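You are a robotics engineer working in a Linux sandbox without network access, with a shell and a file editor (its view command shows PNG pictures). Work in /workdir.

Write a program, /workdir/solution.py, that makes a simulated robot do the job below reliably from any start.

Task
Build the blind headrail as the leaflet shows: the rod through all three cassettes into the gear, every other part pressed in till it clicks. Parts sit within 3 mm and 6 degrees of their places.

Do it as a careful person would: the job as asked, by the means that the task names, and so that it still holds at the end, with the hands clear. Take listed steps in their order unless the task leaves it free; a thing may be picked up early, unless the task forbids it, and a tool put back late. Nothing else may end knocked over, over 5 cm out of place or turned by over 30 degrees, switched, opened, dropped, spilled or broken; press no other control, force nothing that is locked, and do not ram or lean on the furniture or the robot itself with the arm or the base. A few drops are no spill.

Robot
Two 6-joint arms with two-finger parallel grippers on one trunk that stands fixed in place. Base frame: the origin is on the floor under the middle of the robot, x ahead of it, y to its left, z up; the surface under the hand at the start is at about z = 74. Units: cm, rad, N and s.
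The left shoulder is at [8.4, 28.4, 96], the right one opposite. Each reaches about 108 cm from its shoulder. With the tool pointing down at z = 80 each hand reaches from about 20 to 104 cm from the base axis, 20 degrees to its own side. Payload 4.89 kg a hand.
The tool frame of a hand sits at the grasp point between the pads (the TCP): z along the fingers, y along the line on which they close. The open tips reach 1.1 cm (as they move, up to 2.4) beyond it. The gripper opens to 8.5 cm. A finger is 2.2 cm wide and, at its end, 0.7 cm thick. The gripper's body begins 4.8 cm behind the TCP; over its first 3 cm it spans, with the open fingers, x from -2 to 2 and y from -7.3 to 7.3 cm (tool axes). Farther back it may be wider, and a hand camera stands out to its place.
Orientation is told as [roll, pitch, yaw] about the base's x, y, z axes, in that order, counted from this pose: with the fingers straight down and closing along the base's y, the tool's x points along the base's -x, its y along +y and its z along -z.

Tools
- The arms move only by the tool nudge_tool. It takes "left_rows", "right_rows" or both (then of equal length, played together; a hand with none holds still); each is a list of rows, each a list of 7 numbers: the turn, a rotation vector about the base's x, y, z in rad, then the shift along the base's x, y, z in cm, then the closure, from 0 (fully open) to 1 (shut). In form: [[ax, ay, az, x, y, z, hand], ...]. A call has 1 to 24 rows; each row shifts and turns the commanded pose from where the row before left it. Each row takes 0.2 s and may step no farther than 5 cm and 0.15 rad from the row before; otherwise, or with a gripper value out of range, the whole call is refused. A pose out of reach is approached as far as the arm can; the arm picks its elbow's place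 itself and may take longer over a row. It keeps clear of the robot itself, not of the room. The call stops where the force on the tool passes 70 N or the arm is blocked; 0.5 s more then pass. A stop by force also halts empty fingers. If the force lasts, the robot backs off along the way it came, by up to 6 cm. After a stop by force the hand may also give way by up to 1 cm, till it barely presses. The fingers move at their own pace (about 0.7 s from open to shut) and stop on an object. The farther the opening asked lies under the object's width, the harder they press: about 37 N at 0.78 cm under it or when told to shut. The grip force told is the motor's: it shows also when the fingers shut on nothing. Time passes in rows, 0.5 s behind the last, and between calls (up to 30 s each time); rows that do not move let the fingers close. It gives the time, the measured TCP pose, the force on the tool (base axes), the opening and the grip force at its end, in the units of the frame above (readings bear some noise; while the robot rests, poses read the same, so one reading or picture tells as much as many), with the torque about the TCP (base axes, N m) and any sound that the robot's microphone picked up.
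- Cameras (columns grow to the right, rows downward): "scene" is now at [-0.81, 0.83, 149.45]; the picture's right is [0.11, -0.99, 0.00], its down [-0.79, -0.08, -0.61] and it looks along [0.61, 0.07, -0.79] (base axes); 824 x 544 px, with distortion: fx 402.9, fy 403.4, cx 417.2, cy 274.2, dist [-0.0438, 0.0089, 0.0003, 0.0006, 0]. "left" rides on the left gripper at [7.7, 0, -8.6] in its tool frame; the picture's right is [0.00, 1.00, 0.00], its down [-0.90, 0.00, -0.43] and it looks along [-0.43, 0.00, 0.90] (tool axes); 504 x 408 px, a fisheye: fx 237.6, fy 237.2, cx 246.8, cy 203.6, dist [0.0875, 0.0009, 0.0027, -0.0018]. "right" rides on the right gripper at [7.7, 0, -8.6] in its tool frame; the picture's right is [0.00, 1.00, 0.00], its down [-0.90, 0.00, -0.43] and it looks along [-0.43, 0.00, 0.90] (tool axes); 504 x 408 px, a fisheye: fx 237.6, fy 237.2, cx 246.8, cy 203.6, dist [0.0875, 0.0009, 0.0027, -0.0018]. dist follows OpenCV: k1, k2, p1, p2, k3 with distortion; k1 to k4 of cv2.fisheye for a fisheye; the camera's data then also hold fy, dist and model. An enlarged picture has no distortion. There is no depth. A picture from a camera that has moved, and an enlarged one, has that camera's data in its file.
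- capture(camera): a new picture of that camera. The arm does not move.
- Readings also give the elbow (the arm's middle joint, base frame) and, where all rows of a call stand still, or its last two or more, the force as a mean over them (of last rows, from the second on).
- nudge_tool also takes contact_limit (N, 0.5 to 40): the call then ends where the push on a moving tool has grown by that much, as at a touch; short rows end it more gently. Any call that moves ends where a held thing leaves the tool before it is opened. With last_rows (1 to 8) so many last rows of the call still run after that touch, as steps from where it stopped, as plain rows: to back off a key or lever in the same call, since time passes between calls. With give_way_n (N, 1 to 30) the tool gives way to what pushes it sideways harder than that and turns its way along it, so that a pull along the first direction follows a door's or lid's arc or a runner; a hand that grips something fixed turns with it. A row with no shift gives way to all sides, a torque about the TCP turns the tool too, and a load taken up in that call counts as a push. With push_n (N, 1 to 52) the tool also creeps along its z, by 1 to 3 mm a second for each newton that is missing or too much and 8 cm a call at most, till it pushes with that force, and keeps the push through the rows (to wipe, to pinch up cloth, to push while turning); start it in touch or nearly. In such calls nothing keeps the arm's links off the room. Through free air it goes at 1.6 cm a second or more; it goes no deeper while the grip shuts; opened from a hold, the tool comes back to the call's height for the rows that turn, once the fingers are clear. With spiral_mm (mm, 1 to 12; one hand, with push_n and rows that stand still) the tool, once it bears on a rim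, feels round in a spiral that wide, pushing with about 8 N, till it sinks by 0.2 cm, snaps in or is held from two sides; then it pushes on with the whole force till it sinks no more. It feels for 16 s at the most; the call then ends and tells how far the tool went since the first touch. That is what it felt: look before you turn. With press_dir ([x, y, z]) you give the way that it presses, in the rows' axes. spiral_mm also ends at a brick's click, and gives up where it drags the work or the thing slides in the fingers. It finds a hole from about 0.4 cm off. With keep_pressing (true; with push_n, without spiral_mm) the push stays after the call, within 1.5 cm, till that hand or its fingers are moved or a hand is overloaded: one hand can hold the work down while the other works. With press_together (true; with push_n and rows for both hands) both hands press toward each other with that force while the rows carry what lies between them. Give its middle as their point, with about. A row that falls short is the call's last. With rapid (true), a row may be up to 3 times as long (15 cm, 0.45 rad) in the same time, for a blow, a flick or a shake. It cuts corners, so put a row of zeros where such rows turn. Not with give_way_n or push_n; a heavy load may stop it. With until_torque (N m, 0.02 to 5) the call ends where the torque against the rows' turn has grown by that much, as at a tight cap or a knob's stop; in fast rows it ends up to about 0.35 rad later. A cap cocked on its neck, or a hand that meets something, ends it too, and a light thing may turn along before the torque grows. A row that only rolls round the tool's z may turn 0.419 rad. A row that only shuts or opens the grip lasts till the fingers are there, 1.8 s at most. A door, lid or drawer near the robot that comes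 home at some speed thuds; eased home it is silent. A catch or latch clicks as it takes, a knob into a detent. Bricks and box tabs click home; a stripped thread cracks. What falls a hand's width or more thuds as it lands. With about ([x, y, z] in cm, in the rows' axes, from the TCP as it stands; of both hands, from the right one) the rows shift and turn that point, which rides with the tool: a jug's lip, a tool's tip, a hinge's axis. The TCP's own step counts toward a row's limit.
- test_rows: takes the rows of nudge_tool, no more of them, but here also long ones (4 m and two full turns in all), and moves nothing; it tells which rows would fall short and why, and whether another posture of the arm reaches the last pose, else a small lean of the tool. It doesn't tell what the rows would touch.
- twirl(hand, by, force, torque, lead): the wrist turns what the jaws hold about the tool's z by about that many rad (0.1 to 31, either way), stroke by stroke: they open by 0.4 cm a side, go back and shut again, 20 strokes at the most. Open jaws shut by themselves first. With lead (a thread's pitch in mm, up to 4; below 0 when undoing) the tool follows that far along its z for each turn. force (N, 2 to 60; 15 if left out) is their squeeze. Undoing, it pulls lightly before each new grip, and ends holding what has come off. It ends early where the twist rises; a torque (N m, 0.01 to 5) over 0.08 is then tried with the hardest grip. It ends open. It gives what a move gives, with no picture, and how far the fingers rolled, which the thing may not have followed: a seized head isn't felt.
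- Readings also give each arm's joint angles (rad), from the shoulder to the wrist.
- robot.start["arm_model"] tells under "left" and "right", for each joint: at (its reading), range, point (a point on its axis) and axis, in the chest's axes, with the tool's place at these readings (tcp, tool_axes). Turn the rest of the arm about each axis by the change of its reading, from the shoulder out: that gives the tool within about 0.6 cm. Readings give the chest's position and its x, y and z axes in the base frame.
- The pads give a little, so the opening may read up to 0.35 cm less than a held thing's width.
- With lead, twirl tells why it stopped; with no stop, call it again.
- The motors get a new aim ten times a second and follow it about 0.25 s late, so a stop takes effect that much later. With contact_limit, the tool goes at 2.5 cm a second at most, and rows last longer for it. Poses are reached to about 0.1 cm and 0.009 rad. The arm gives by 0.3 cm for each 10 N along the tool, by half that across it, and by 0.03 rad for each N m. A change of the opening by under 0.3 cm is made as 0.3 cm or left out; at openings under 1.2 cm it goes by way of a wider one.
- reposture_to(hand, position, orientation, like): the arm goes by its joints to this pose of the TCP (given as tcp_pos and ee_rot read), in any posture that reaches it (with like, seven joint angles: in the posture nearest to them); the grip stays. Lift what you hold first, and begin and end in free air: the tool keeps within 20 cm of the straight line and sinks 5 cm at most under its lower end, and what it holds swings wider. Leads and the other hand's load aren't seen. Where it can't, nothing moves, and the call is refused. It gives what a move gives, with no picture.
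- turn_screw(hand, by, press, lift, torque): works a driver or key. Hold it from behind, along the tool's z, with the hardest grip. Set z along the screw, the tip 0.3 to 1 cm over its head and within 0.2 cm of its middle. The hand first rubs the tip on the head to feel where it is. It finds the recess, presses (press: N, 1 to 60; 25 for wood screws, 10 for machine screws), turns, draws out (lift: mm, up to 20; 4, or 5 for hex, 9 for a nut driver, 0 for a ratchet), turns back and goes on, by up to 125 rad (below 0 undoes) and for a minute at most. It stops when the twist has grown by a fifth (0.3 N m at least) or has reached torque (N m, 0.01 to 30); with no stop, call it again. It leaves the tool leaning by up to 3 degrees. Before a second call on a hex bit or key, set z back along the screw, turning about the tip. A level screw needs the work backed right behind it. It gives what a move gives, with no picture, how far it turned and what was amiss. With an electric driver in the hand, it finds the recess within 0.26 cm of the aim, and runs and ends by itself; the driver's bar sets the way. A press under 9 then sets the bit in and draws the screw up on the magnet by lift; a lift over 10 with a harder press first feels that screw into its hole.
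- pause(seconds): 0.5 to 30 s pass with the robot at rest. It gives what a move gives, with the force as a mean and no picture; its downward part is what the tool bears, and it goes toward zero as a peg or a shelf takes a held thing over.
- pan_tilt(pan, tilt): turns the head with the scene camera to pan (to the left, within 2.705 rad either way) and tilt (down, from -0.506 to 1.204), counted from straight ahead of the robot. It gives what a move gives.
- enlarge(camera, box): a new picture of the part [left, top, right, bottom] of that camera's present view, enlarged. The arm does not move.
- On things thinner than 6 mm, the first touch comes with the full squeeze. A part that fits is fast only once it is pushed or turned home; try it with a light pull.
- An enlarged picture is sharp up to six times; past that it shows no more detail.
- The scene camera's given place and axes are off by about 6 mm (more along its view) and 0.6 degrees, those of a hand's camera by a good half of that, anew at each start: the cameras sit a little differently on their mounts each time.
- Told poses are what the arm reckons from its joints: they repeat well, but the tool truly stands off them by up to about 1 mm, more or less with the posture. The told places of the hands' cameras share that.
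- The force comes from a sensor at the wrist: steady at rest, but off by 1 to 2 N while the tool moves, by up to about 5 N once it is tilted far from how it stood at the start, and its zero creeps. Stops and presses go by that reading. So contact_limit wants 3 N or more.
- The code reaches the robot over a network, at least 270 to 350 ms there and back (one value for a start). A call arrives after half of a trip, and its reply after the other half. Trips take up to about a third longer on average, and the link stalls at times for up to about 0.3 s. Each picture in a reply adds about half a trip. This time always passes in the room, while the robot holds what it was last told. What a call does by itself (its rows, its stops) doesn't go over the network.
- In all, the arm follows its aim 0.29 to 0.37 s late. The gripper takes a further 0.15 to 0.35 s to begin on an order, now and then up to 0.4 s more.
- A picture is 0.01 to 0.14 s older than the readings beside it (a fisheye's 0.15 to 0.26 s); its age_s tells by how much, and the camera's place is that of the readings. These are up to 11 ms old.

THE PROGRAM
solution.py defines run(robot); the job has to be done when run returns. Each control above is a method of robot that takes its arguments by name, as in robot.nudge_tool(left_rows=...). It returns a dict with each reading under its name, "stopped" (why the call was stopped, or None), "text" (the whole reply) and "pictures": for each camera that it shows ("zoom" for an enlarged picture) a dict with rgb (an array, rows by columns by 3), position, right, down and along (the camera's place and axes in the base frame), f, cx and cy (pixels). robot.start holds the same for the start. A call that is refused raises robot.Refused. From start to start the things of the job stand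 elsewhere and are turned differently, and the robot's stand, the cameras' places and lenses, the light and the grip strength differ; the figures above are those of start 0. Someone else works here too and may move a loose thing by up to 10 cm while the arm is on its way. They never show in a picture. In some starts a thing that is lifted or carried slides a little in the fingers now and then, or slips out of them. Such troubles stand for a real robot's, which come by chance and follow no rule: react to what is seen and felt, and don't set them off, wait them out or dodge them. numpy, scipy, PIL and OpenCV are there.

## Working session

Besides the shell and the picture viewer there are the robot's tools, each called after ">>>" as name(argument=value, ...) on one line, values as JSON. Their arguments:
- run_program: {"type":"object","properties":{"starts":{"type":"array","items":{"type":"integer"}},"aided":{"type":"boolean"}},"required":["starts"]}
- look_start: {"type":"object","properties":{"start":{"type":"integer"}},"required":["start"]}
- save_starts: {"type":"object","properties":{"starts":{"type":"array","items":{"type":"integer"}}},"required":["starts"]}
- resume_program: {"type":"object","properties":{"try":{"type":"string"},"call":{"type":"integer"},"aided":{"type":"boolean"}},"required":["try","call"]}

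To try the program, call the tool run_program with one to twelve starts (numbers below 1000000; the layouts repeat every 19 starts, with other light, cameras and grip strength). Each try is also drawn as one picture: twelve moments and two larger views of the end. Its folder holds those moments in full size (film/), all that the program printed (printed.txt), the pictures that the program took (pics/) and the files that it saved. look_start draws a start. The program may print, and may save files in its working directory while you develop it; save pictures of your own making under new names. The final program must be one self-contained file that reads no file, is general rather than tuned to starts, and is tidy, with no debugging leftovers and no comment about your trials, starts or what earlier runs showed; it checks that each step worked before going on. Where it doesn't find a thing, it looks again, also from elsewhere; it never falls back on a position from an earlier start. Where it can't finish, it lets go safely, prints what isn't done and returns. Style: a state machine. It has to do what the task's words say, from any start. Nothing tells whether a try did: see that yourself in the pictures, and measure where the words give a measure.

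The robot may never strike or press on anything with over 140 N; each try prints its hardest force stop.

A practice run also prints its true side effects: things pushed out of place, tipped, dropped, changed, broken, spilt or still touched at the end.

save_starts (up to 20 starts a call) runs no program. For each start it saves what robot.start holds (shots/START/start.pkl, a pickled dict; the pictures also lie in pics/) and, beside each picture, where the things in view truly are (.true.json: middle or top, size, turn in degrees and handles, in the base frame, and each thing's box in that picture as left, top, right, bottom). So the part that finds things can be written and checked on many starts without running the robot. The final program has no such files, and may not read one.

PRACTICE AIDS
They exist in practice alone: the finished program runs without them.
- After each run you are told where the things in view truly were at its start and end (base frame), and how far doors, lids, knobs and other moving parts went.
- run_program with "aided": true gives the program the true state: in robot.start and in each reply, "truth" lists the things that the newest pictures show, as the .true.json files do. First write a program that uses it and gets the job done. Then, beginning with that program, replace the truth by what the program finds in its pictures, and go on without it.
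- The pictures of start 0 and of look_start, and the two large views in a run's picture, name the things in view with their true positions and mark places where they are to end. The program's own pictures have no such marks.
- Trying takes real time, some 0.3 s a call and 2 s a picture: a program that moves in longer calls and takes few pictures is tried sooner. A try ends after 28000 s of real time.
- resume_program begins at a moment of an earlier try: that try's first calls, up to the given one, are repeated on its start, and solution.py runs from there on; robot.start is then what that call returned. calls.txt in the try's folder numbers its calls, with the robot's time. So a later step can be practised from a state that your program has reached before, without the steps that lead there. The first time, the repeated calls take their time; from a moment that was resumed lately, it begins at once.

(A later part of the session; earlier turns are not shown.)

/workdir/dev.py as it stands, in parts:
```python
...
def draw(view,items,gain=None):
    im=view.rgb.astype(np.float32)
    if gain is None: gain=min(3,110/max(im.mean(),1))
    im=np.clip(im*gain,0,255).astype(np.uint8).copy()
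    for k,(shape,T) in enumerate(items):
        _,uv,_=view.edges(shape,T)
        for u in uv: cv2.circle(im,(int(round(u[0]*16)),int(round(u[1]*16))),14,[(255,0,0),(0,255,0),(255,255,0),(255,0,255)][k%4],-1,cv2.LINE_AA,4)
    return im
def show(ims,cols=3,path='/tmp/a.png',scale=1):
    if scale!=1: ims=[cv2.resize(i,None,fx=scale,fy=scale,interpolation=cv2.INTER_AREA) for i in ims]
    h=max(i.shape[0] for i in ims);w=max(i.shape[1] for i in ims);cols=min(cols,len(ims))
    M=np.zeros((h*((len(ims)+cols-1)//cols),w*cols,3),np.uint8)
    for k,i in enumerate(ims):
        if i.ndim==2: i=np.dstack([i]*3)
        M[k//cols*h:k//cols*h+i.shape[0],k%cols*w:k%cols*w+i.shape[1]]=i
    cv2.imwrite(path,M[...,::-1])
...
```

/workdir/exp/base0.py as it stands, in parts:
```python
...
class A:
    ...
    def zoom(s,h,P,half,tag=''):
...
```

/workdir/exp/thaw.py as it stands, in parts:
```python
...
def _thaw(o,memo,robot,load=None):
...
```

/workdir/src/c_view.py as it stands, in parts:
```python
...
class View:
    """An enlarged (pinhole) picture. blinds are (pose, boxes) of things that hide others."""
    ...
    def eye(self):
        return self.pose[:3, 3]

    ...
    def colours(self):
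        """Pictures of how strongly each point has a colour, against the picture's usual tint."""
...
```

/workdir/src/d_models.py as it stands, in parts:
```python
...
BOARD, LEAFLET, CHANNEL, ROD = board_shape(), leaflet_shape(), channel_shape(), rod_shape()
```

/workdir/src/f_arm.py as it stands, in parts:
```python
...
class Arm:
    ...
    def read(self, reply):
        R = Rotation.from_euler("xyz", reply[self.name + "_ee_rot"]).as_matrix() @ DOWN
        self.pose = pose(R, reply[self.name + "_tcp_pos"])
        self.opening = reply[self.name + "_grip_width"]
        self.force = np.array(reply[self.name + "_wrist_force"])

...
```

View /tmp/a.png

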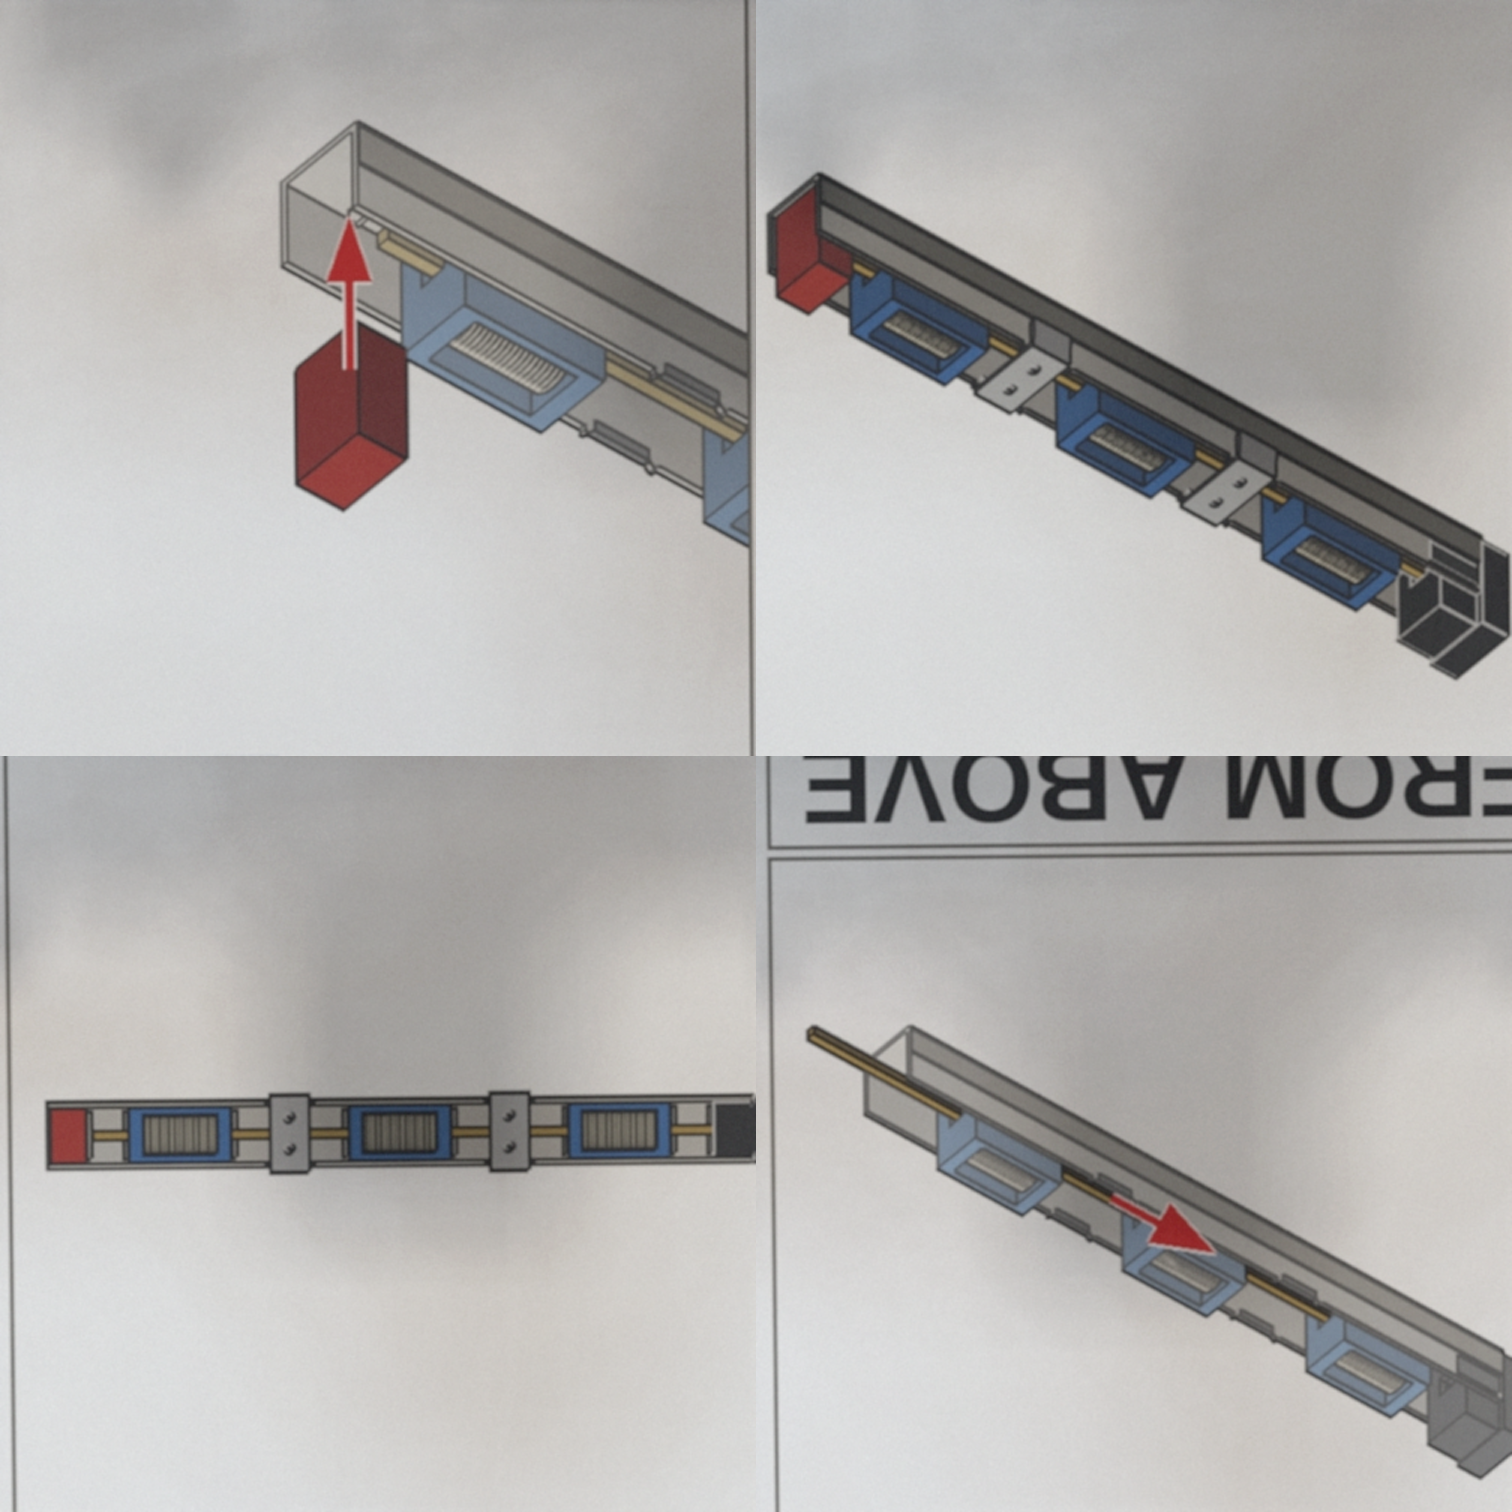

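```bash
cd /workdir; cat src/g_find.py
```

```text
# ----------------------------------------------------------------------------------------------
# Finding things in pictures.
# ----------------------------------------------------------------------------------------------

LEVEL = np.array([1.0, 1.0, 0.03, 0.002, 0.002, 0.1])
LOOSE = np.array([1.0, 1.0, 0.6, 0.15, 0.15, 0.2])
ON_BOARD = np.array([0.5, 0.5, 0.08, 0.002, 0.002, 0.03])
IN_HAND = np.array([0.4, 0.1, 0.4, 0.005, 0.12, 0.005])


@dataclass(eq=False)
class Part:
    """A loose part. score: how well it was seen; sure: a hand's camera has told how it lies."""
    kind: Kind
    pose: np.ndarray
    score: float
    sure: bool = False

    @property
    def place(self):
        return self.pose[:3, 3]

    @property
    def up(self):
        """Its own axis that points upward."""
        return nearest_axis(self.pose[2, :3])


def outline(view, T, box, grow=0):
    """A mask of where a box shows in the view."""
    mask = np.zeros(view.rgb.shape[:2], np.uint8)
    hull = cv2.convexHull(np.clip(view.project(apply(T, corners(box))), -1e4, 1e4).astype(np.int32))
    cv2.fillConvexPoly(mask, hull, 1)
    if grow:
        cv2.polylines(mask, [hull], True, 1, int(2 * grow))
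    return mask > 0


def find_board(view):
    centre = (56, 0, TABLE_HEIGHT + BOARD_THICKNESS)
    seeds = [pose(rot(Z, yaw), centre) for yaw in np.arange(-114, -65, 1.5)]
    score, T = search(view, BOARD, seeds, grid(np.zeros(3), (22, 24), 0.8), 0.8)[0]
    T = refine([view], BOARD, T, [1, 1, 0.01, 1e-4, 1e-4, 0.03], (0.6, 0.4, 0.3))
    return T if score > 0.55 else None


def find_channel(view, rail, near, turn):
    """The rough pose of the channel, turned by up to so many degrees from near."""
    seeds = [turned(near, Z, yaw) for yaw in np.arange(-turn, turn + 1, 1.5)]
    score, T = search(view, rail, seeds, grid(np.zeros(3), (15, 25), 0.4), 0.4)[0]
    return refine([view], rail, T, LEVEL, (0.4, 0.3)) if score > 0.45 else None


def find_leaflet(view, board):
    behind = board @ pose(rot(Z, 90), (0, 28, -BOARD_THICKNESS))
    seeds = [turned(behind, Z, yaw) for yaw in np.arange(-40, 41, 2)]
    T = search(view, LEAFLET, seeds, grid(np.zeros(3), (16, 30), 0.7), 0.7)[0][1]
    return refine([view], LEAFLET, T, [1, 1, 0.2, 0.005, 0.1, 0.05], (1.0, 0.6, 0.4))


def shows_dots(view, T):
    """Whether both dark dots show on a clip at this pose, or else its top is turned away."""
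    if angle(view.eye - T[:3, 3], T[:3, 2]) > 72:
        return True
    ring = np.array([rot(Z, a) @ (0.5 * X) for a in range(0, 360, 45)])
    spots = np.array([np.vstack([np.zeros(3), ring]) + (0, y, 0.8) for y in (-0.82, 0.82)])
    brightness = sample(view.smooth, view.project(apply(T, spots))).mean(2)
    return (brightness[:, 0] < 0.92 * np.percentile(brightness[:, 1:], 20, axis=1)).all()


def looks_like(view, kind, T):
    """Whether the view has the kind's colours where a part at this pose would be."""
    inside = outline(view, T, (-0.8 * kind.half, 0.8 * kind.half))
    if inside.sum() < 20:
        return False
    if kind.colour in ("blue", "red"):
        return (view.colours[kind.colour][inside] > 0.2).mean() > 0.45
    if max((view.colours[c][inside] > 0.45).mean() for c in ("blue", "red")) > 0.3:
        return False
    if kind.colour == "grey":
        return shows_dots(view, T)
    around = outline(view, T, kind.box, 1.5 * view.scale(T[:3, 3])) & ~outline(view, T, kind.box)
    brightness = view.smooth.mean(2)
    return np.percentile(brightness[inside], 35) < 0.8 * np.percentile(brightness[around], 60)


def rim_gap(board, place):
    """How far a place is outside the board (inside: below 0), and the way outward."""
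    local = apply(inv(board), place)[:2]
    axis = (np.abs(local) - BOARD_HALF).argmax()
    return abs(local[axis]) - BOARD_HALF[axis], board[:3, axis] * np.sign(local[axis])


def ground(board, place):
    return board[2, 3] - BOARD_THICKNESS * (rim_gap(board, place)[0] > 0)


def resting_poses(kind, ups, place, board, yaw_step):
    """The ways in which a part may lie at a place: flat, or leaning over the board's rim."""
    gap, outward = rim_gap(board, place)
    slopes, level = [np.eye(3)], ground(board, place)
    if abs(gap) < 3.5:
        slopes += [rot(np.cross(Z, outward), lean) for lean in (12, 23)]
        level = board[2, 3] - BOARD_THICKNESS / 2
    poses = []
    for up in ups:
        R = standing_on(up)
        full = 180 if kind is PLUG or (kind.two_way and abs(up @ Z) > 0.9) else 360
        poses += [pose(slope @ rot(Z, yaw) @ R, [*place[:2], level + kind.drop(R)])
                  for slope in slopes for yaw in np.arange(0, full, yaw_step)]
    return poses


def distinct(found, count, degrees):
    """The first poses of a sorted list that differ in their turn."""
    kept = []
    for _, T in found:
        if len(kept) < count and all(turn_between(T, other) > degrees for other in kept):
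            kept.append(T)
    return kept


def find_near(view, kind, ups, place, board, spread=None):
    """The poses of a part that best fit the view near a place, the best first."""
    seeds = resting_poses(kind, ups, place, board, 12)
    found = search(view, kind.shape, seeds, grid(np.zeros(3), 2.25, 0.25), 0.25)
    if spread is None:
        spread = LOOSE if abs(rim_gap(board, place)[0]) < 3.5 else LEVEL
    poses = [refine([view], kind.shape, T, spread, (0.35, 0.25, 0.15, 0.1))
             for T in distinct([f for f in found[:40] if f[0] > 0.42], 6, 11)]
    poses = [T for T in poses if looks_like(view, kind, T)]
    if kind in (GEAR, CASSETTE):
        poses += [T @ pose(rot(X, 180)) for T in poses]
    return sorted(poses, key=lambda T: -merit([view], kind.shape, T))


def find_again(view, shape, T, reach, turn, spread):
    """The pose of a thing that should lie within reach (cm) and turn (degrees) of T."""
    seeds = [turned(T, Z, yaw) for yaw in np.linspace(-turn, turn, 7)]
    best = search(view, shape, seeds, grid(np.zeros(3), reach, reach / 10), reach / 10)[0][1]
    return max((refine([view], shape, start, spread) for start in (T, best)),
               key=lambda found: merit([view], shape, found))


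def find_held(view, shape, T):
    """The pose of a held part, which may have slid and turned between the pads."""
    x, y, z = view.tool[:3, :3].T
    seeds = [turned(T, y, swing) for swing in range(-48, 49, 8)]
    shifts = grid(np.zeros(3), 1.8, 0.15)[:, :2] @ (x, z)
    starts = [T] + distinct(search(view, shape, seeds, shifts, 0.15), 3, 4)
    poses = [refine([view], shape, start, IN_HAND, (0.3, 0.2, 0.12, 0.07), view.tool) for start in starts]
    merits = [merit([view], shape, found) for found in poses]
    merits[0] += 5
    return poses[int(np.argmax(merits))]


def find_rail(view, rail, T):
    """The pose of the channel in a close view; None if it isn't near T."""
    marks = rail.crosswise()
    T = find_again(view, rail, T, 1.0, 2.4, ON_BOARD)
    starts = [shifted(T, along * T[:3, 0]) for along in np.arange(-1.2, 1.21, 0.1)]
    best = max(starts, key=lambda start: merit([view], marks, start))
    T = refine([view], rail, best, ON_BOARD, (0.15, 0.1, 0.06))
    return T if support([view], rail, T) > 0.45 and support([view], marks, T) > 0.3 else None


def floor_darkness(views, channel, end):
    """How much darker the channel's floor is at one end (-1 or 1) than farther in."""
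    ratios = []
    for view in views:
        levels = []
        for x in (16.9, 14.9):
            points = grid((end * x, 0, FLOOR_TOP), (0.6, 1.0), 0.1)
            free = ~hidden_by(apply(inv(channel), view.eye), points, CHANNEL.boxes)
            points = apply(channel, points[free])
            points = points[view.shows(points)]
            if len(points) > 40:
                levels.append(np.median(sample(view.smooth, view.project(points))) + 5)
        if len(levels) == 2:
            ratios.append(np.log(levels[1] / levels[0]))
    return float(np.median(ratios)) if ratios else 0.0


def label_evidence(views, T):
    """Above 0 if the views show lettering on top of a gear at this pose, below 0 if it is bare."""
    xs, ys = np.meshgrid(np.linspace(-1.25, -0.85, 5), np.linspace(-1.15, 1.15, 60), indexing="ij")
    points = apply(T, np.dstack([xs, ys, np.full_like(xs, 2.29)]))
    total = 0.0
    for view in views:
        if angle(view.eye - points[2, 30], T[:3, 2]) < 68 and view.shows(points[2]).all():
            rows = sample(view.smooth, view.project(points)).mean(2)
            ripple = np.std(rows - cv2.blur(rows, (15, 1))) / (rows.mean() + 10)
            total += np.clip(400 * (ripple - 0.07), -25, 25)
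    return total


def chamfer_evidence(views, T):
    """Above 0 if the plug's lower end at this pose is the one that shows cut corners."""
    _, y, z = PLUG.half
    cut = [(x, side * (y - c), end * (z - PLUG_CHAMFER + c)) for x in (-0.9, 0.9)
           for side in (-1, 1) for end in (-1, 1) for c in (0, PLUG_CHAMFER)]
    redness = {-1: [], 1: []}
    for view, end in itertools.product(views, redness):
        hull = cv2.convexHull(view.project(apply(T, cut)).astype(np.float32))
        edge = apply(T, [(x, side * (y - 0.03), end * (z - 0.03))
                         for x in np.linspace(-0.87, 0.87, 12) for side in (-1, 1)])
        red = view.colours["red"]
        full = np.median(red[outline(view, T, PLUG.box)])
        for uv in view.project(edge[view.shows(edge)]):
            if cv2.pointPolygonTest(hull, tuple(map(float, uv)), True) < -0.035 * view.scale(T[:3, 3]):
                redness[end].append(np.clip(sample(red, uv[None])[0] / full, 0, 1))
    if min(map(len, redness.values())) < 3:
        return 0.0
    return 100 * float(np.mean(redness[1]) - np.mean(redness[-1]))


def way_up(views, kind, T):
    """The pose or its upside-down double, whichever the views show, and how sure that is."""
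    if kind is CLIP:
        return T, np.inf
    flipped = T @ pose(rot(X, 180))
    if kind is PLUG:
        lead = chamfer_evidence(views, T)
    else:
        lead = merit(views, kind.shape, T) - merit(views, kind.shape, flipped)
    if kind is GEAR:
        lead += label_evidence(views, T) - label_evidence(views, flipped)
    return (T if lead >= 0 else flipped), abs(lead)


def peaks(image, blur, apart, floor):
    """Pixels, some way apart, that cover all places where the blurred picture is above floor."""
    image = cv2.GaussianBlur(image.astype(np.float32), (0, 0), blur)
    found = []
    while image.max() > floor:
        found.append(np.array(cv2.minMaxLoc(image)[3]))
        cv2.circle(image, tuple(map(int, found[-1])), int(apart), 0, -1)
    return found


def hints(view, height, masked):
    """Where a view suggests a part: (colour, place) each. masked: (pose, box) of known things."""
    scale = view.scale(view.on_plane(view.centre, height))
    free = np.ones(view.rgb.shape[:2], bool)
    for T, box in masked:
        free &= ~outline(view, T, box, 0.25 * scale)
    found = []
    for colour in ("blue", "red"):
        mask = view.colours[colour] > 0.25
        found += [(colour, uv) for uv in peaks(mask & free, scale, 3 * scale, 0.5)]
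        mask = cv2.erode((view.colours[colour] > 0.45).astype(np.uint8), np.ones((5, 5)))
        free &= cv2.dilate(mask, np.ones((13, 13))) == 0
    brightness = np.log(view.smooth.mean(2) + 8)
    filled = cv2.morphologyEx(brightness, cv2.MORPH_CLOSE, np.ones((int(7.5 * scale),) * 2))
    dark = np.minimum(filled - brightness, 0.6) * free
    found += [("dark", uv) for uv in peaks(dark, 1.2 * scale, 4 * scale, 0.2)]
    maps = np.maximum(view.edge_maps(2) - 0.35, 0)[:, :-1, :-1]
    maps = [cv2.GaussianBlur(m * cv2.resize(free.astype(np.float32), m.shape[::-1]), (0, 0), 0.6 * scale)
            for m in maps]
    crossing = np.sort(maps, axis=0)[:-3].sum(0)
    found += [("grey", 2 * uv) for uv in peaks(crossing, 0.2 * scale, 1.3 * scale, 0.035)]
    return [(colour, view.on_plane(uv, height)) for colour, uv in found]


def best_view(views, place):
    """The view that has the place farthest from its border."""
    def inside(view):
        uv = view.project(place)
        return np.minimum(uv, view.size - uv).min() / view.scale(place)

    return max(views, key=inside)


def still_there(views, part):
    view, shape = best_view(views, part.place), part.kind.shape
    T = refine([view], shape, part.pose, [0.3, 0.3, 0.1, 0.03, 0.03, 0.05], (0.35, 0.25, 0.15))
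    return (distance(T, part.pose) < 0.6 and support([view], shape, T) > 0.5
            and looks_like(view, part.kind, T))


def find_parts(views, board, masked, kinds, any_side):
    """All loose parts of these kinds that the views show, the clearest first."""
    found, tried = [], []
    for view in views:
        for (colour, place), kind in itertools.product(hints(view, board[2, 3] + 1, masked), kinds):
            if (colour != kind.colour or not on_table(board, place)
                    or any(k is kind and np.linalg.norm(place - p) < 1.0 for k, p in tried)):
                continue
            tried.append((kind, place))
            best = best_view(views, place)
            ups = kind.ups if any_side or kind is not CLIP else kind.ups[:1]
            found += [Part(kind, T, support([best], kind.shape, T))
                      for T in find_near(best, kind, ups, place, board)[:1]]
    parts = []
    for part in sorted(found, key=lambda p: -p.score):
        if part.score > 0.5 and not any(overlap(part, other) for other in parts):
            parts.append(part)
    return parts


def on_table(board, place):
    x, y, _ = apply(inv(board), place)
    return abs(x) < 63 and -21 < y < 50


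def overlap(a, b):
    return min(box_distance(p.place, q.pose, q.kind.box) - 0.8 * p.kind.half.min()
               for p, q in ((a, b), (b, a))) < 0


def find_rod(views, board):
    """The pose of the rod, from the brass that the views show; None if there is too little."""
    height = board[2, 3] + 1.4
    points = []
    for view in views:
        rows, columns = np.nonzero(view.colours["brass"][::2, ::2] > 0.3)
        points.append(view.on_plane(2.0 * np.column_stack([columns, rows]), height)[:, :2])
    points = np.unique(np.round(np.vstack(points) / 0.25), axis=0) * 0.25
    if len(points) < 40:
        return None
    best = None
    for yaw in np.arange(-90, 90, 1.0):
        along, across = (points @ rot(Z, yaw)[:2, :2]).T
        counts, bounds = np.histogram(across, np.arange(across.min(), across.max() + 1, 0.3))
        counts = np.convolve(counts, [1, 1, 1], "same")
        if best is None or counts.max() > best[0]:
            middle = bounds[counts.argmax()] + 0.15
            best = counts.max(), yaw, middle, np.sort(along[np.abs(across - middle) < 0.6])
    _, yaw, middle, along = best
    covered = np.searchsorted(along, along + 2 * ROD_HALF_LENGTH + 0.5) - np.arange(len(along))
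    along = along[covered.argmax():][:covered.max()]
    if along[-1] - along[0] < 20:
        return None
    T = pose(rot(Z, yaw), rot(Z, yaw) @ [(along[0] + along[-1]) / 2, middle, height])
    return refine(views, ROD, T, [1, 0.3, 0.03, 0.002, 0.002, 0.02], (0.5, 0.3, 0.2), T)


def slide_rod(views, T, reach):
    """The rod's pose moved along its axis to where the views show its brass."""
    step = 0.05
    spare = round(reach / step)
    xs = np.arange(-spare, round(2 * ROD_HALF_LENGTH / step) + spare) * step - ROD_HALF_LENGTH
    points = apply(T, np.outer(xs + step / 2, X))
    votes = np.zeros(len(xs))
    for view in views:
        brass = sample(view.colours["brass"], view.project(points))
        votes += view.shows(points) * np.clip(brass - 0.2, -0.1, 0.1) * view.scale(T[:3, 3])
    sums = np.convolve(votes, np.ones(len(xs) - 2 * spare), "valid")
    return shifted(T, (sums.argmax() - spare) * step * T[:3, 0])


def find_held_rod(own, scene, T):
    """The pose of the held rod, which may have slid and swung between the pads."""
    x, y, z = own.tool[:3, :3].T
    grip = own.tool[:3, 3] + 2.0 * z
    seeds = [pose(None, grip) @ pose(rot(y, swing)) @ pose(None, -grip) @ T for swing in np.arange(-15, 15.1, 0.5)]
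    start = search(scene, ROD, seeds, np.outer(np.arange(-1.0, 1.01, 0.1), z), 0.1)[0][1]
    spread = [0.2, 0.08, 0.2, 0.002, 0.02, 0.003]
    poses = [refine([own, scene], ROD, slide_rod([scene], first, 5.0), spread, (0.25, 0.15, 0.1), own.tool)
             for first in (T, start)]
    return max(poses, key=lambda found: merit([scene], ROD, found))
```

```bash
cd /workdir; cat src/c_view.py src/e_hand.py; awk '/== PICK_ROD/{f=1} /== PUSH_ROD/{f=0} f' runs/016_start1/out.txt | cut -c1-170
```

```text
# ----------------------------------------------------------------------------------------------
# Pictures, and fitting a shape's edges to them.
# ----------------------------------------------------------------------------------------------

DIRECTIONS = 8


def camera_pose(picture):
    axes = np.column_stack([picture[k] for k in ("right", "down", "along")])
    return pose(Rotation.from_matrix(axes).as_matrix(), picture["position"])


def sample(image, uv):
    uv = uv.astype(np.float32)
    flat = uv.reshape(-1, uv.shape[-2], 2)
    values = cv2.remap(image, flat[..., 0], flat[..., 1], cv2.INTER_LINEAR)
    return values.reshape(uv.shape[:-1] + image.shape[2:])


class View:
    """An enlarged (pinhole) picture. blinds are (pose, boxes) of things that hide others."""

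    def __init__(self, picture, correction, blinds=()):
        self.rgb = np.asarray(picture["rgb"])[..., :3]
        self.told = camera_pose(picture)
        self.pose = self.told @ correction
        self.f = picture["f"]
        self.centre = np.array([picture["cx"], picture["cy"]]) - 0.5
        self.size = np.array(self.rgb.shape[1::-1])
        self.blinds = list(blinds)
        self.smooth = cv2.GaussianBlur(self.rgb.astype(np.float32), (0, 0), 1.1)
        level = np.sqrt(cv2.GaussianBlur(self.smooth.mean(2), (0, 0), 8) + 10)[..., None]
        self.gradient = [cv2.Sobel(self.smooth, cv2.CV_32F, *d) / level for d in ((1, 0), (0, 1))]
        self.noise = max(float(np.median(np.linalg.norm(self.gradient[0], axis=2))), 0.35)
        self.maps = {}

    @property
    def eye(self):
        return self.pose[:3, 3]

    def project(self, points, camera=None):
        q = apply(inv(self.pose if camera is None else camera), points)
        return self.centre + self.f * q[..., :2] / np.maximum(q[..., 2:], 1e-3)

    def rays(self, uv):
        xy = (np.asarray(uv, float) - self.centre) / self.f
        return np.concatenate([xy, np.ones_like(xy[..., :1])], -1) @ self.pose[:3, :3].T

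    def on_plane(self, uv, z):
        rays = self.rays(uv)
        return self.eye + rays * ((z - self.eye[2]) / rays[..., 2:])

    def scale(self, point):
        """Pixels per cm at a point."""
        return self.f / max((point - self.eye) @ self.pose[:3, 2], 1.0)

    def shows(self, points, border=3):
        uv = self.project(points)
        free = ((uv > border) & (uv < self.size - 1 - border)).all(-1)
        for T, boxes in self.blinds:
            free &= ~hidden_by(apply(inv(T), self.eye), apply(inv(T), points), boxes, 0.0)
        return free

    def edges(self, shape, T, border=3):
        """The visible edge points of a shape: own coordinates, pixels and normals in the picture."""
        points, tangents = shape.seen_from(apply(inv(T), self.eye))
        free = self.shows(apply(T, points), border)
        points, tangents = points[free], tangents[free]
        uv = self.project(apply(T, points))
        along = unit(self.project(apply(T, points + 0.02 * tangents)) - uv)
        return points, uv, along[:, ::-1] * (1, -1)

    def contrast(self, uv, normals, offsets):
        """How strong an edge of the right direction is, in units of the noise, beside each point."""
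        along = normals[:, ::-1] * (1, -1)
        line = uv[:, None] + offsets[None, :, None] * normals[:, None]
        gx, gy = (sum(sample(g, line + step * along[:, None]) for step in (-2.5, 0, 2.5))
                  for g in self.gradient)
        right, wrong = (np.linalg.norm(gx * d[:, None, :1] + gy * d[:, None, 1:], axis=2)
                        for d in (normals, along))
        return np.maximum(right - 1.5 * np.maximum(wrong - 3 * self.noise, 0), 0) / (3 * self.noise)

    def edge_maps(self, shrink):
        """For each of the edge directions, a smaller picture of where such an edge is near."""
        if shrink not in self.maps:
            small = cv2.GaussianBlur(self.rgb.astype(np.float32), (0, 0), 0.8 * shrink)
            small = np.sqrt(cv2.resize(small, None, fx=1 / shrink, fy=1 / shrink) + 10)
            gx, gy = (cv2.Sobel(small, cv2.CV_32F, *d) for d in ((1, 0), (0, 1)))
            across = [np.linalg.norm(float(np.cos(a)) * gx + float(np.sin(a)) * gy, axis=2)
                      for a in np.arange(DIRECTIONS) * np.pi / DIRECTIONS]
            noise = max(float(np.median(across[0])), 0.1)
            disc = cv2.getStructuringElement(cv2.MORPH_ELLIPSE, (3, 3))
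            maps = []
            for k, c in enumerate(across):
                pure = (c ** 2 / (c ** 2 + across[k - DIRECTIONS // 2] ** 2 + 1e-9)) ** 4
                sharp = np.maximum(c - 0.8 * cv2.GaussianBlur(c, (0, 0), 3), 0) / noise
                maps.append(cv2.GaussianBlur(cv2.dilate(evidence(sharp) * pure, disc), (0, 0), 0.8))
            self.maps[shrink] = np.pad(maps, ((0, 0), (0, 1), (0, 1)), constant_values=0.2)
        return self.maps[shrink]

    def colours(self):
        """Pictures of how strongly each point has a colour, against the picture's usual tint."""
        logs = np.log(self.smooth + 8)
        logs -= np.median((logs - logs.mean(2, keepdims=True))[::4, ::4], axis=(0, 1))
        r, g, b = np.moveaxis(logs, 2, 0)
        yellow = 2 * g - r - b
        return {"blue": np.minimum(b - r - 0.1, 1.5 * (b - g)),
                "red": r - np.maximum(g, b) - np.maximum(g - b, 0),
                "brass": np.minimum(yellow - cv2.blur(yellow, (31, 31)) + 0.2, g - b - 0.05)}


@dataclass
class Matches:
    """Edge points of a shape, and the lines on which a view shows them."""
    view: View
    points: np.ndarray
    uv: np.ndarray
    normals: np.ndarray
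    weights: np.ndarray

    def misses(self, T, camera=None):
        return ((self.view.project(apply(T, self.points), camera) - self.uv) * self.normals).sum(1)


def evidence(contrast):
    """From 0 for noise to 1 for a clear edge."""
    return contrast ** 2 / (contrast ** 2 + 9.0)


def match(view, shape, T, reach):
    """Finds for each edge point the best edge within reach (cm)."""
    points, uv, normals = view.edges(shape, T)
    if len(points) < 4:
        return None
    half = int(np.clip(reach * view.scale(apply(T, points.mean(0))), 2, 30)) + 1
    offsets = np.arange(-half, half + 1.0)
    contrast = view.contrast(uv, normals, offsets)
    inner = contrast[:, 1:-1]
    peaks = (inner >= contrast[:, :-2]) & (inner > contrast[:, 2:])
    merit = peaks * evidence(inner) * inner ** 0.2 * np.exp(-0.9 * (offsets[1:-1] / half) ** 2)
    rows, best = np.arange(len(uv)), merit.argmax(1)
    a, b, c = (contrast[rows, best + k] for k in range(3))
    found = offsets[best + 1] + np.clip((a - c) / np.minimum(2 * (a - 2 * b + c), -1e-6), -0.5, 0.5)
    return Matches(view, points, uv + found[:, None] * normals, normals,
                   evidence(b) * peaks[rows, best])


def refine(views, shape, T, spread, reaches=(0.4, 0.25, 0.15, 0.08), frame=None):
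    """Fits a pose. spread: how far it may go along (cm) and about (rad) the axes of frame."""
    axes = np.eye(3) if frame is None else frame[:3, :3]
    spread = np.asarray(spread, float)

    def moved(v):
        v = v * spread
        return pose(cv2.Rodrigues(axes @ v[3:])[0] @ T[:3, :3], T[:3, 3] + axes @ v[:3])

    v = np.zeros(6)
    for reach in reaches:
        found = [m for m in (match(view, shape, moved(v), reach) for view in views) if m]
        if not found:
            break
        soft = np.concatenate([np.full(len(m.uv), max(0.7, reach * m.view.scale(T[:3, 3]) / 4))
                               for m in found])
        weights = np.concatenate([m.weights for m in found]) / soft ** 2 / 4

        def misses(v):
            at = moved(v)
            return np.concatenate([m.misses(at) for m in found])

        now = misses(v)
        slope = np.column_stack([(misses(v + 1e-2 * e) - now) / 1e-2 for e in np.eye(6)])
        step = np.zeros(6)
        for _ in range(4):
            w = weights / (1 + ((now + slope @ step) / soft) ** 2) ** 2
            step = -np.linalg.solve((slope.T * w) @ slope + np.eye(6), (slope.T * w) @ now + v)
        v = v + step
    return moved(v)


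def edge_evidence(views, shape, T):
    """For each visible edge point of the shape, how clearly the views show an edge there."""
    values = [np.zeros(0)]
    for view in views:
        points, uv, normals = view.edges(shape, T)
        if len(uv) >= 4:
            step = max(1.0, 0.03 * view.scale(apply(T, points.mean(0))))
            contrast = view.contrast(uv, normals, step * np.array([-1.0, 0, 1, -2, 2, -4, 4]))
            on, near, beside = contrast[:, :3].max(1), contrast[:, 3:5].max(1), contrast[:, 5:].min(1)
            values.append(evidence(np.maximum(on - beside, 0)) * (on >= 0.7 * near))
    return np.concatenate(values)


def support(views, shape, T):
    """The share of the shape's visible edge points that lie on an edge in the views."""
    values = edge_evidence(views, shape, T)
    return float(values.sum() / (len(values) + 10))


def merit(views, shape, T):
    """How much of the views a pose explains, less what it claims in vain."""
    return float((edge_evidence(views, shape, T) - 0.4).sum())


def grid(centre, half, step):
    """Level points round a centre, up to half (one value, or one for x and one for y) away."""
    xs, ys = (np.arange(-round(h / step), round(h / step) + 1) * step for h in np.broadcast_to(half, 2))
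    return np.array([(x, y, 0) for x in xs for y in ys]) + centre


def search(view, shape, seeds, shifts, step):
    """Tries each seed pose at each shift (step cm apart). Gives (score, pose) a seed, best first."""
    scale = view.scale(view.on_plane(view.size / 2, seeds[0][2, 3]))
    shrink = int(np.clip(round(scale * step / 2.2), 1, 8))
    maps = view.edge_maps(shrink)
    limit = np.array(maps.shape[:0:-1]) - 1
    to_camera = inv(view.pose)
    moves = (shifts @ to_camera[:3, :3].T).astype(np.float32)
    beyond = np.abs(shifts).max() * scale
    found = []
    for T in seeds:
        points, _, normals = view.edges(shape, T, -beyond)
        every = len(points) // 100 + 1
        points, normals = points[::every], normals[::every]
        bins = np.rint(np.arctan2(normals[:, 1], normals[:, 0]) * DIRECTIONS / np.pi).astype(int)
        q = apply(to_camera @ T, points).astype(np.float32)
        gain = np.float32(view.f / shrink) / np.maximum(moves[:, 2:] + q[:, 2], 1)
        u, v = (np.clip((moves[:, k:k + 1] + q[:, k]) * gain + np.float32((view.centre[k] + 0.5) / shrink + 1),
                        0, limit[k] + 1).astype(np.int32) - 1 for k in (0, 1))
        scores = maps[bins % DIRECTIONS, v, u].sum(1) / (len(points) + 5)
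        found.append((float(scores.max()), shifted(T, shifts[scores.argmax()])))
    return sorted(found, key=lambda item: -item[0])


def adjust(views, things, spread, reaches):
    """Fits a camera's error together with the poses of things: (shape, pose, spread) each.

    Gives the camera's correction and the poses; the views are corrected too."""
    first = inv(views[0].told) @ views[0].pose
    scale = np.concatenate([spread] + [s for _, _, s in things])

    def unpack(v):
        steps = [twist(step) for step in (v * scale).reshape(-1, 6)]
        return first @ steps[0], [T @ step for (_, T, _), step in zip(things, steps[1:])]

    v = np.zeros(len(scale))
    for reach, slack in reaches:
        correction, poses = unpack(v)
        found = []
        for view, (k, (shape, _, _)) in itertools.product(views, enumerate(things)):
            view.pose, T = view.told @ correction, poses[k]
            if slack:
                shifts = grid(np.zeros(3), slack, reach)
                T = refine([view], shape, search(view, shape, [T], shifts, reach)[0][1],
                           [0.3, 0.3, 0.3, 0.01, 0.01, 0.01], (reach, reach))
            found += [(k, m) for m in [match(view, shape, T, reach)] if m]

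        def misses(v):
            correction, poses = unpack(v)
            return np.concatenate([m.misses(poses[k], m.view.told @ correction) * np.sqrt(m.weights)
                                   for k, m in found] + [v, v])

        v = least_squares(misses, v, loss="soft_l1", max_nfev=30).x
    correction, poses = unpack(v)
    for view in views:
        view.pose = view.told @ correction
    return correction, poses



# ----------------------------------------------------------------------------------------------
# The hand and the arm: what room they take and which poses they reach.
# ----------------------------------------------------------------------------------------------

DOWN = np.diag([-1.0, 1.0, -1.0])
FULL_OPENING = 8.5
PAD_HALF_WIDTH, PAD_THICKNESS, PAD_LENGTH = 1.1, 0.66, 3.75


def tip_reach(opening):
    """How far the fingertips stand beyond the TCP."""
    return float(np.sqrt(5.715 ** 2 - (opening / 2 - 0.6) ** 2) - 3.28)


def finger_boxes(opening):
    """Pads, their backings and the links, as boxes in the tool frame."""
    tip, y = tip_reach(opening), opening / 2
    one_side = [((-PAD_HALF_WIDTH, y, tip - PAD_LENGTH), (PAD_HALF_WIDTH, y + PAD_THICKNESS, tip)),
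                ((-0.8, y + 0.5, tip - 4.2), (0.8, y + 1.3, tip - 0.65)),
                ((-1.8, y, tip - 6.0), (1.8, y + 3.0, tip - 3.9))]
    return one_side + [((a[0], -b[1], a[2]), (b[0], -a[1], b[2])) for a, b in one_side]


def hand_blind(opening):
    """Boxes in the tool frame that cover what the hand hides from its own camera."""
    boxes = finger_boxes(opening) + [((-2.1, -7.5, -9.0), (2.1, 7.5, -4.5))]
    return [(np.subtract(low, 0.12), np.add(high, 0.12)) for low, high in boxes]


def spheres_in(box, spacing, radius):
    axes = [np.linspace(a, b, int(np.ceil((b - a) / spacing)) + 1) for a, b in zip(*box)]
    points = np.array(list(itertools.product(*axes)))
    return np.column_stack([points, np.full(len(points), radius)])


@functools.lru_cache(maxsize=None)
def hand_spheres(opening):
    """Spheres (x, y, z, r) in the tool frame that cover the hand, with room to spare."""
    parts = [spheres_in(box, (0.7, 0.8, 1.5)[k % 3], (0.0, 0.05, 0.5)[k % 3])
             for k, box in enumerate(finger_boxes(opening))]
    parts += [spheres_in(((-0.6, -5.9, -7.5), (0.6, 5.9, -6.2)), 1.5, 2.0),
              spheres_in(((0, 0, -14.0), (0, 0, -10.5)), 1.5, 4.8),
              spheres_in(((-4.6, -0.8, -11.4), (-4.6, 0.8, -9.1)), 1.2, 1.9),
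              spheres_in(((5.0, 0, -11.5), (6.5, 0, -11.5)), 1.5, 1.8),
              np.array([[8.2, 0, -10.0, 2.9]])]
    return np.vstack(parts)


def placed(T, spheres):
    return np.column_stack([apply(T, spheres[:, :3]), spheres[:, 3]])


@dataclass
class Obstacle:
    pose: np.ndarray
    box: tuple
    margin: float = 0.0


def clearance(spheres, obstacles, enough=3.0):
    """The least gap between spheres and obstacles, up to enough."""
    middle = spheres[:, :3].mean(0)
    extent = (np.linalg.norm(spheres[:, :3] - middle, axis=1) + spheres[:, 3]).max()
    gap = enough
    for o in obstacles:
        if box_distance(middle, o.pose, o.box) - extent - o.margin < gap:
            gaps = box_distance(spheres[:, :3], o.pose, o.box) - spheres[:, 3]
            gap = min(gap, gaps.min() - o.margin)
    return gap


def tool_rotation(yaw, lean=0.0):
    """Fingers down, turned by yaw; lean (degrees) tips the hand toward its camera's side."""
    return rot(Z, yaw) @ rot(Y, -lean) @ DOWN


def between(A, B, long_way=False, shift=2.0, turn=0.1):
    """Poses from A (left out) to B: the lean and the turn about the vertical change evenly."""
    leans, yaws = [], []
    for T in (A, B):
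        lean = aligning(-Z, T[:3, 2])
        leans.append(rotvec(lean))
        yaws.append(heading(-(lean.T @ T[:3, 0])))
    spin = (yaws[1] - yaws[0] + 180) % 360 - 180
    if long_way:
        spin -= np.copysign(360, spin)
    amount = np.hypot(np.radians(spin), np.linalg.norm(leans[1] - leans[0]))
    n = int(max(np.linalg.norm(B[:3, 3] - A[:3, 3]) / shift, amount / turn)) + 1
    return [pose(cv2.Rodrigues(leans[0] + t * (leans[1] - leans[0]))[0]
                 @ tool_rotation(yaws[0] + t * spin), A[:3, 3] + t * (B[:3, 3] - A[:3, 3]))
            for t in np.arange(1, n + 1) / n]


class Linkage:
    """Closed-form kinematics of an arm in the posture (elbow up) that it starts in."""

    def __init__(self, model, chest):
        point, axis = np.array(model["point"]) + chest, np.array(model["axis"])
        tcp, side = np.array(model["tcp"]) + chest, axis[1]
        self.base = np.array([*point[0, :2], point[1, 2]])
        wrist = point[5] + axis[5] * ((point[6] - point[5]) @ axis[5])
        self.offset = (wrist - self.base) @ side
        self.upper, self.fore = (np.linalg.norm(np.cross(point[j] - point[i], side))
                                 for i, j in ((1, 3), (3, 4)))
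        self.link = np.linalg.norm(wrist - point[5])
        self.tool = np.linalg.norm(tcp - wrist)
        self.roll_limit = np.degrees(min(np.abs(model["range"][6]))) - 3

    def posture(self, T):
        """The wrist's roll (degrees) and spheres round forearm and wrist; None if out of reach."""
        z = T[:3, 2]
        wrist = T[:3, 3] - self.tool * z
        flat = (wrist - self.base)[:2]
        if np.linalg.norm(flat) < 24:
            return None
        pan = heading(flat) - np.degrees(np.arcsin(self.offset / np.linalg.norm(flat)))
        out, side = rot(Z, pan)[:, :2].T
        link = unit(np.cross(z, side))
        knuckle = wrist - self.link * link
        u, v = (knuckle - self.base) @ out, knuckle[2] - self.base[2]
        span = np.hypot(u, v)
        roll = np.degrees(np.arctan2(np.cross(-link, T[:3, 0]) @ z, -link @ T[:3, 0]))
        if (not 23 < span < self.upper + self.fore - 1.5 or abs(z @ side) > 0.93
                or abs(roll) > self.roll_limit or link @ out < 0.3):
            return None
        rise = np.arctan2(v, u) + np.arccos((self.upper ** 2 + span ** 2 - self.fore ** 2)
                                            / (2 * self.upper * span))
        elbow = self.base + self.upper * (np.cos(rise) * out + np.sin(rise) * Z)
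        forearm_end = knuckle - self.offset * side
        inward = np.sign(self.offset) * side
        bones = [(elbow, forearm_end, 9), (forearm_end - 2 * inward, knuckle, 5),
                 (knuckle - 2 * link, wrist, 4), (wrist - 3 * z, wrist + 7 * z, 4)]
        points = np.vstack([np.linspace(a, b, n) for a, b, n in bones])
        return roll, np.column_stack([points, np.full(len(points), 5.8)])

== PICK_ROD call 364 t 700.6 real 283 rod 
   [366] t=710.4 r 17  [45.73, 1.67, 84.39] [-0.002, -0.002, -1.579] F [0.7, -0.2, 0.1] w 4.61  
   [367] t=713.0 r 3  [45.75, 1.65, 84.41] [-0.002, -0.002, -1.579] F [0.7, -0.4, -0.1] w 2.49  
   [368] enlarge right 
  > find_again 0.0s rod sup 0.80 moved [ 0.08  1.2  -0.  ] 0.3deg TRUE d=[0.06 1.21 0.01] yaw -90.0 tilt 0
   [369] t=716.4 r 9 6 [45.83, 1.57, 80.94] [-0.002, -0.002, -1.579] F [1.3, -0.3, 1.1] w 2.49  
   [370] t=719.4 r 10 6 [45.84, 1.6, 78.4] [-0.002, -0.002, -1.579] F [0.4, -0.4, 0.8] w 2.49  
   [371] t=721.6 r 3  [45.83, 1.59, 78.39] [-0.002, 0.0, -1.579] F [0.5, -0.6, 0.7] w 0.49  
   [372] t=724.2 r 8  [45.87, 1.55, 84.89] [-0.002, -0.002, -1.579] F [2.0, -1.1, -0.2] w 0.49  
   [374] t=727.6 r 10  [56.1, -27.21, 84.52] [-0.003, -0.005, -1.588] F [1.0, -0.2, 0.2] w 0.49  
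== HOLD_CHANNEL call 374 t 727.6 real 301 rod 
   [376] t=731.7 l 14  [56.56, 22.62, 85.11] [-0.004, 0.0, 1.555] F [0.9, -0.7, -0.3] w 6.64  
   [377] t=733.7 l 3  [56.56, 22.63, 85.1] [-0.002, 0.0, 1.555] F [1.0, -0.5, -0.4] w 4.84  
   [378] enlarge left 
  > find_rail 0.2s sup 0.79 marks 0.59 moved [-0.1   0.06  0.04] 0.24deg TRUE d=[-0.04  0.08  0.04] yaw -90.0 tilt 0
   [379] t=737.1 l 8 6 [56.39, 22.81, 82.52] [-0.002, 0.0, 1.564] F [1.0, -1.1, 0.3] w 4.84  
   [380] t=740.1 l 10 6 [56.39, 22.79, 79.01] [-0.002, 0.0, 1.564] F [0.4, -1.1, -0.2] w 4.84  
   [381] t=742.1 l 3  [56.39, 22.78, 79.02] [-0.004, 0.0, 1.564] F [-0.4, -0.8, 0.6] w 3.39  
== FEED_ROD call 381 t 742.1 real 316 rod 
   [382] t=745.3 r 11  [56.2, -12.75, 84.49] [-0.003, 0.0, -1.58] F [0.5, -1.1, 0.2] w 0.49  
   [383] enlarge right 
  > find_rail 0.2s sup 0.94 marks 0.70 moved [ 0.12 -0.12 -0.05] -0.27deg TRUE d=[ 0.08 -0.04 -0.05] yaw -90.0 tilt 0
   [384] enlarge scene 
  > find_held_rod 0.3s sup 0.52 0.95 moved [ 0.   -0.03  0.01] [-0.08 -0.01 -0.15] TRUE d=[-0.07 -0.09  0.01] yaw -91.0 tilt 0
   [385] t=750.1 r 11  [56.07, -27.21, 84.4] [-0.003, -0.007, -1.579] F [1.7, -0.5, -0.6] w 0.49  
   [386] t=753.0 r 9 5 [56.16, -27.06, 80.94] [-0.003, -0.007, -1.579] F [0.6, -0.4, 0.2] w 0.49  
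   [387] t=755.2 r 6 5 [56.22, -27.06, 78.82] [-0.003, -0.007, -1.579] F [0.3, -0.8, 0.0] w 0.49  
   [388] enlarge right 
   [389] enlarge scene 
  > find_held_rod 0.3s sup 0.52 0.71 moved [-0.05 -5.   -0.08] [-0.02 -0.01 -0.03] TRUE d=[-0.11 -5.02 -0.12] yaw -91.0 tilt 0
   [390] t=762.4 r 24 5 [56.16, -23.53, 79.02] [-0.003, -0.007, -1.579] F [0.8, -1.0, -1.0] w 0.49  
   [391] t=766.1 r 14 5 [56.19, -21.63, 79.16] [-0.003, -0.007, -1.579] F [0.7, -1.6, -0.6] w 0.49  
   [392] t=768.4 r 6 5 [56.21, -21.0, 79.08] [-0.003, -0.002, -1.58] F [1.6, -0.3, -0.5] w 0.49  
   [393] t=772.2 r 14 5 [56.2, -19.13, 78.96] [-0.003, 0.0, -1.58] F [1.6, -0.6, -0.4] w 0.49  
   [394] t=775.9 r 13 8 [56.19, -15.18, 79.02] [-0.003, 0.0, -1.58] F [1.1, -1.1, -0.4] w 0.49  
   [395] t=779.3 r 12 8 [56.27, -11.39, 78.97] [-0.003, 0.0, -1.58] F [1.1, -1.2, -0.4] w 0.49  
   [396] t=781.4 r 3  [56.27, -11.39, 78.98] [-0.003, 0.0, -1.58] F [1.2, -1.2, 0.4] w 2.0  
   [397] t=783.8 r 7  [56.33, -11.39, 83.09] [-0.003, 0.0, -1.58] F [1.4, -0.9, 0.9] w 2.0  
```

```bash
cd /workdir; cat > tr.py <<'E'
# dev: load traces.  tr(run) -> list of (n,name,args,result,truth) with views rebuilt
exec(open('/workdir/dev.py').read())
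import pickle as _pk
class Logged: pass
exec(open('/workdir/exp/thaw.py').read())
def picfile(run,n):
    d='/workdir/runs/%s'%run
    if run not in _PICS:
        ns=[int(l.split(']')[0][4:]) for l in open(d+'/out.txt') if l.startswith('   [') and '] enlarge' in l]
        fs=sorted(glob.glob(d+'/pics/*zoom.png'),key=lambda f:int(os.path.basename(f).split('_')[0]))
        _PICS[run]=dict(zip(ns[::-1],fs[::-1]))
    return _PICS[run][n]
_PICS={}
def loader(run):
    def load(o):
        _,n,told,P,f,c,bl,tool=o
        pic=dict(rgb=cv2.imread(picfile(run,n))[...,::-1].copy(),right=told[:3,0],down=told[:3,1],along=told[:3,2],position=told[:3,3],f=f,cx=c[0]+.5,cy=c[1]+.5)
        v=View(pic,np.eye(4),bl);v.pose=P;v.tool=tool;v.n=n;return v
    return load
def raw(run,name='trace.pkl'):
    f=open('/workdir/runs/%s/%s'%(run,name),'rb')
    while True:
        try: yield _pk.load(f)
        except (EOFError,_pk.UnpicklingError): return
def tr(run,name=None,n=None):
    for k,nm,a,r,t in raw(run):
        if (name is None or nm==name) and (n is None or k==n):
            yield k,nm,_thaw(a,{},None,loader(run)),_thaw(r,{},None,loader(run)),t
def ck(run,n,state=None):
    for k,s,j in raw(run,'ck.pkl'):
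        if k==n and state in (None,s): return _thaw(j,{},None)
def bright(rgb,g=0.7): return ((np.asarray(rgb,np.float32)/255)**g*255).astype(np.uint8)
E
python3 - <<'E'
exec(open('tr.py').read())
ims=[]
for k,nm,(own,scene,T),r,t in tr('016_start1','find_held_rod'):
    ims+=[draw(own,[(ROD,T)]),draw(scene,[(ROD,T)]),(np.clip(scene.colours['brass'],0,1)*255).astype(np.uint8)]
show(ims,3,scale=0.8)
E
```

```text
(no output)
```

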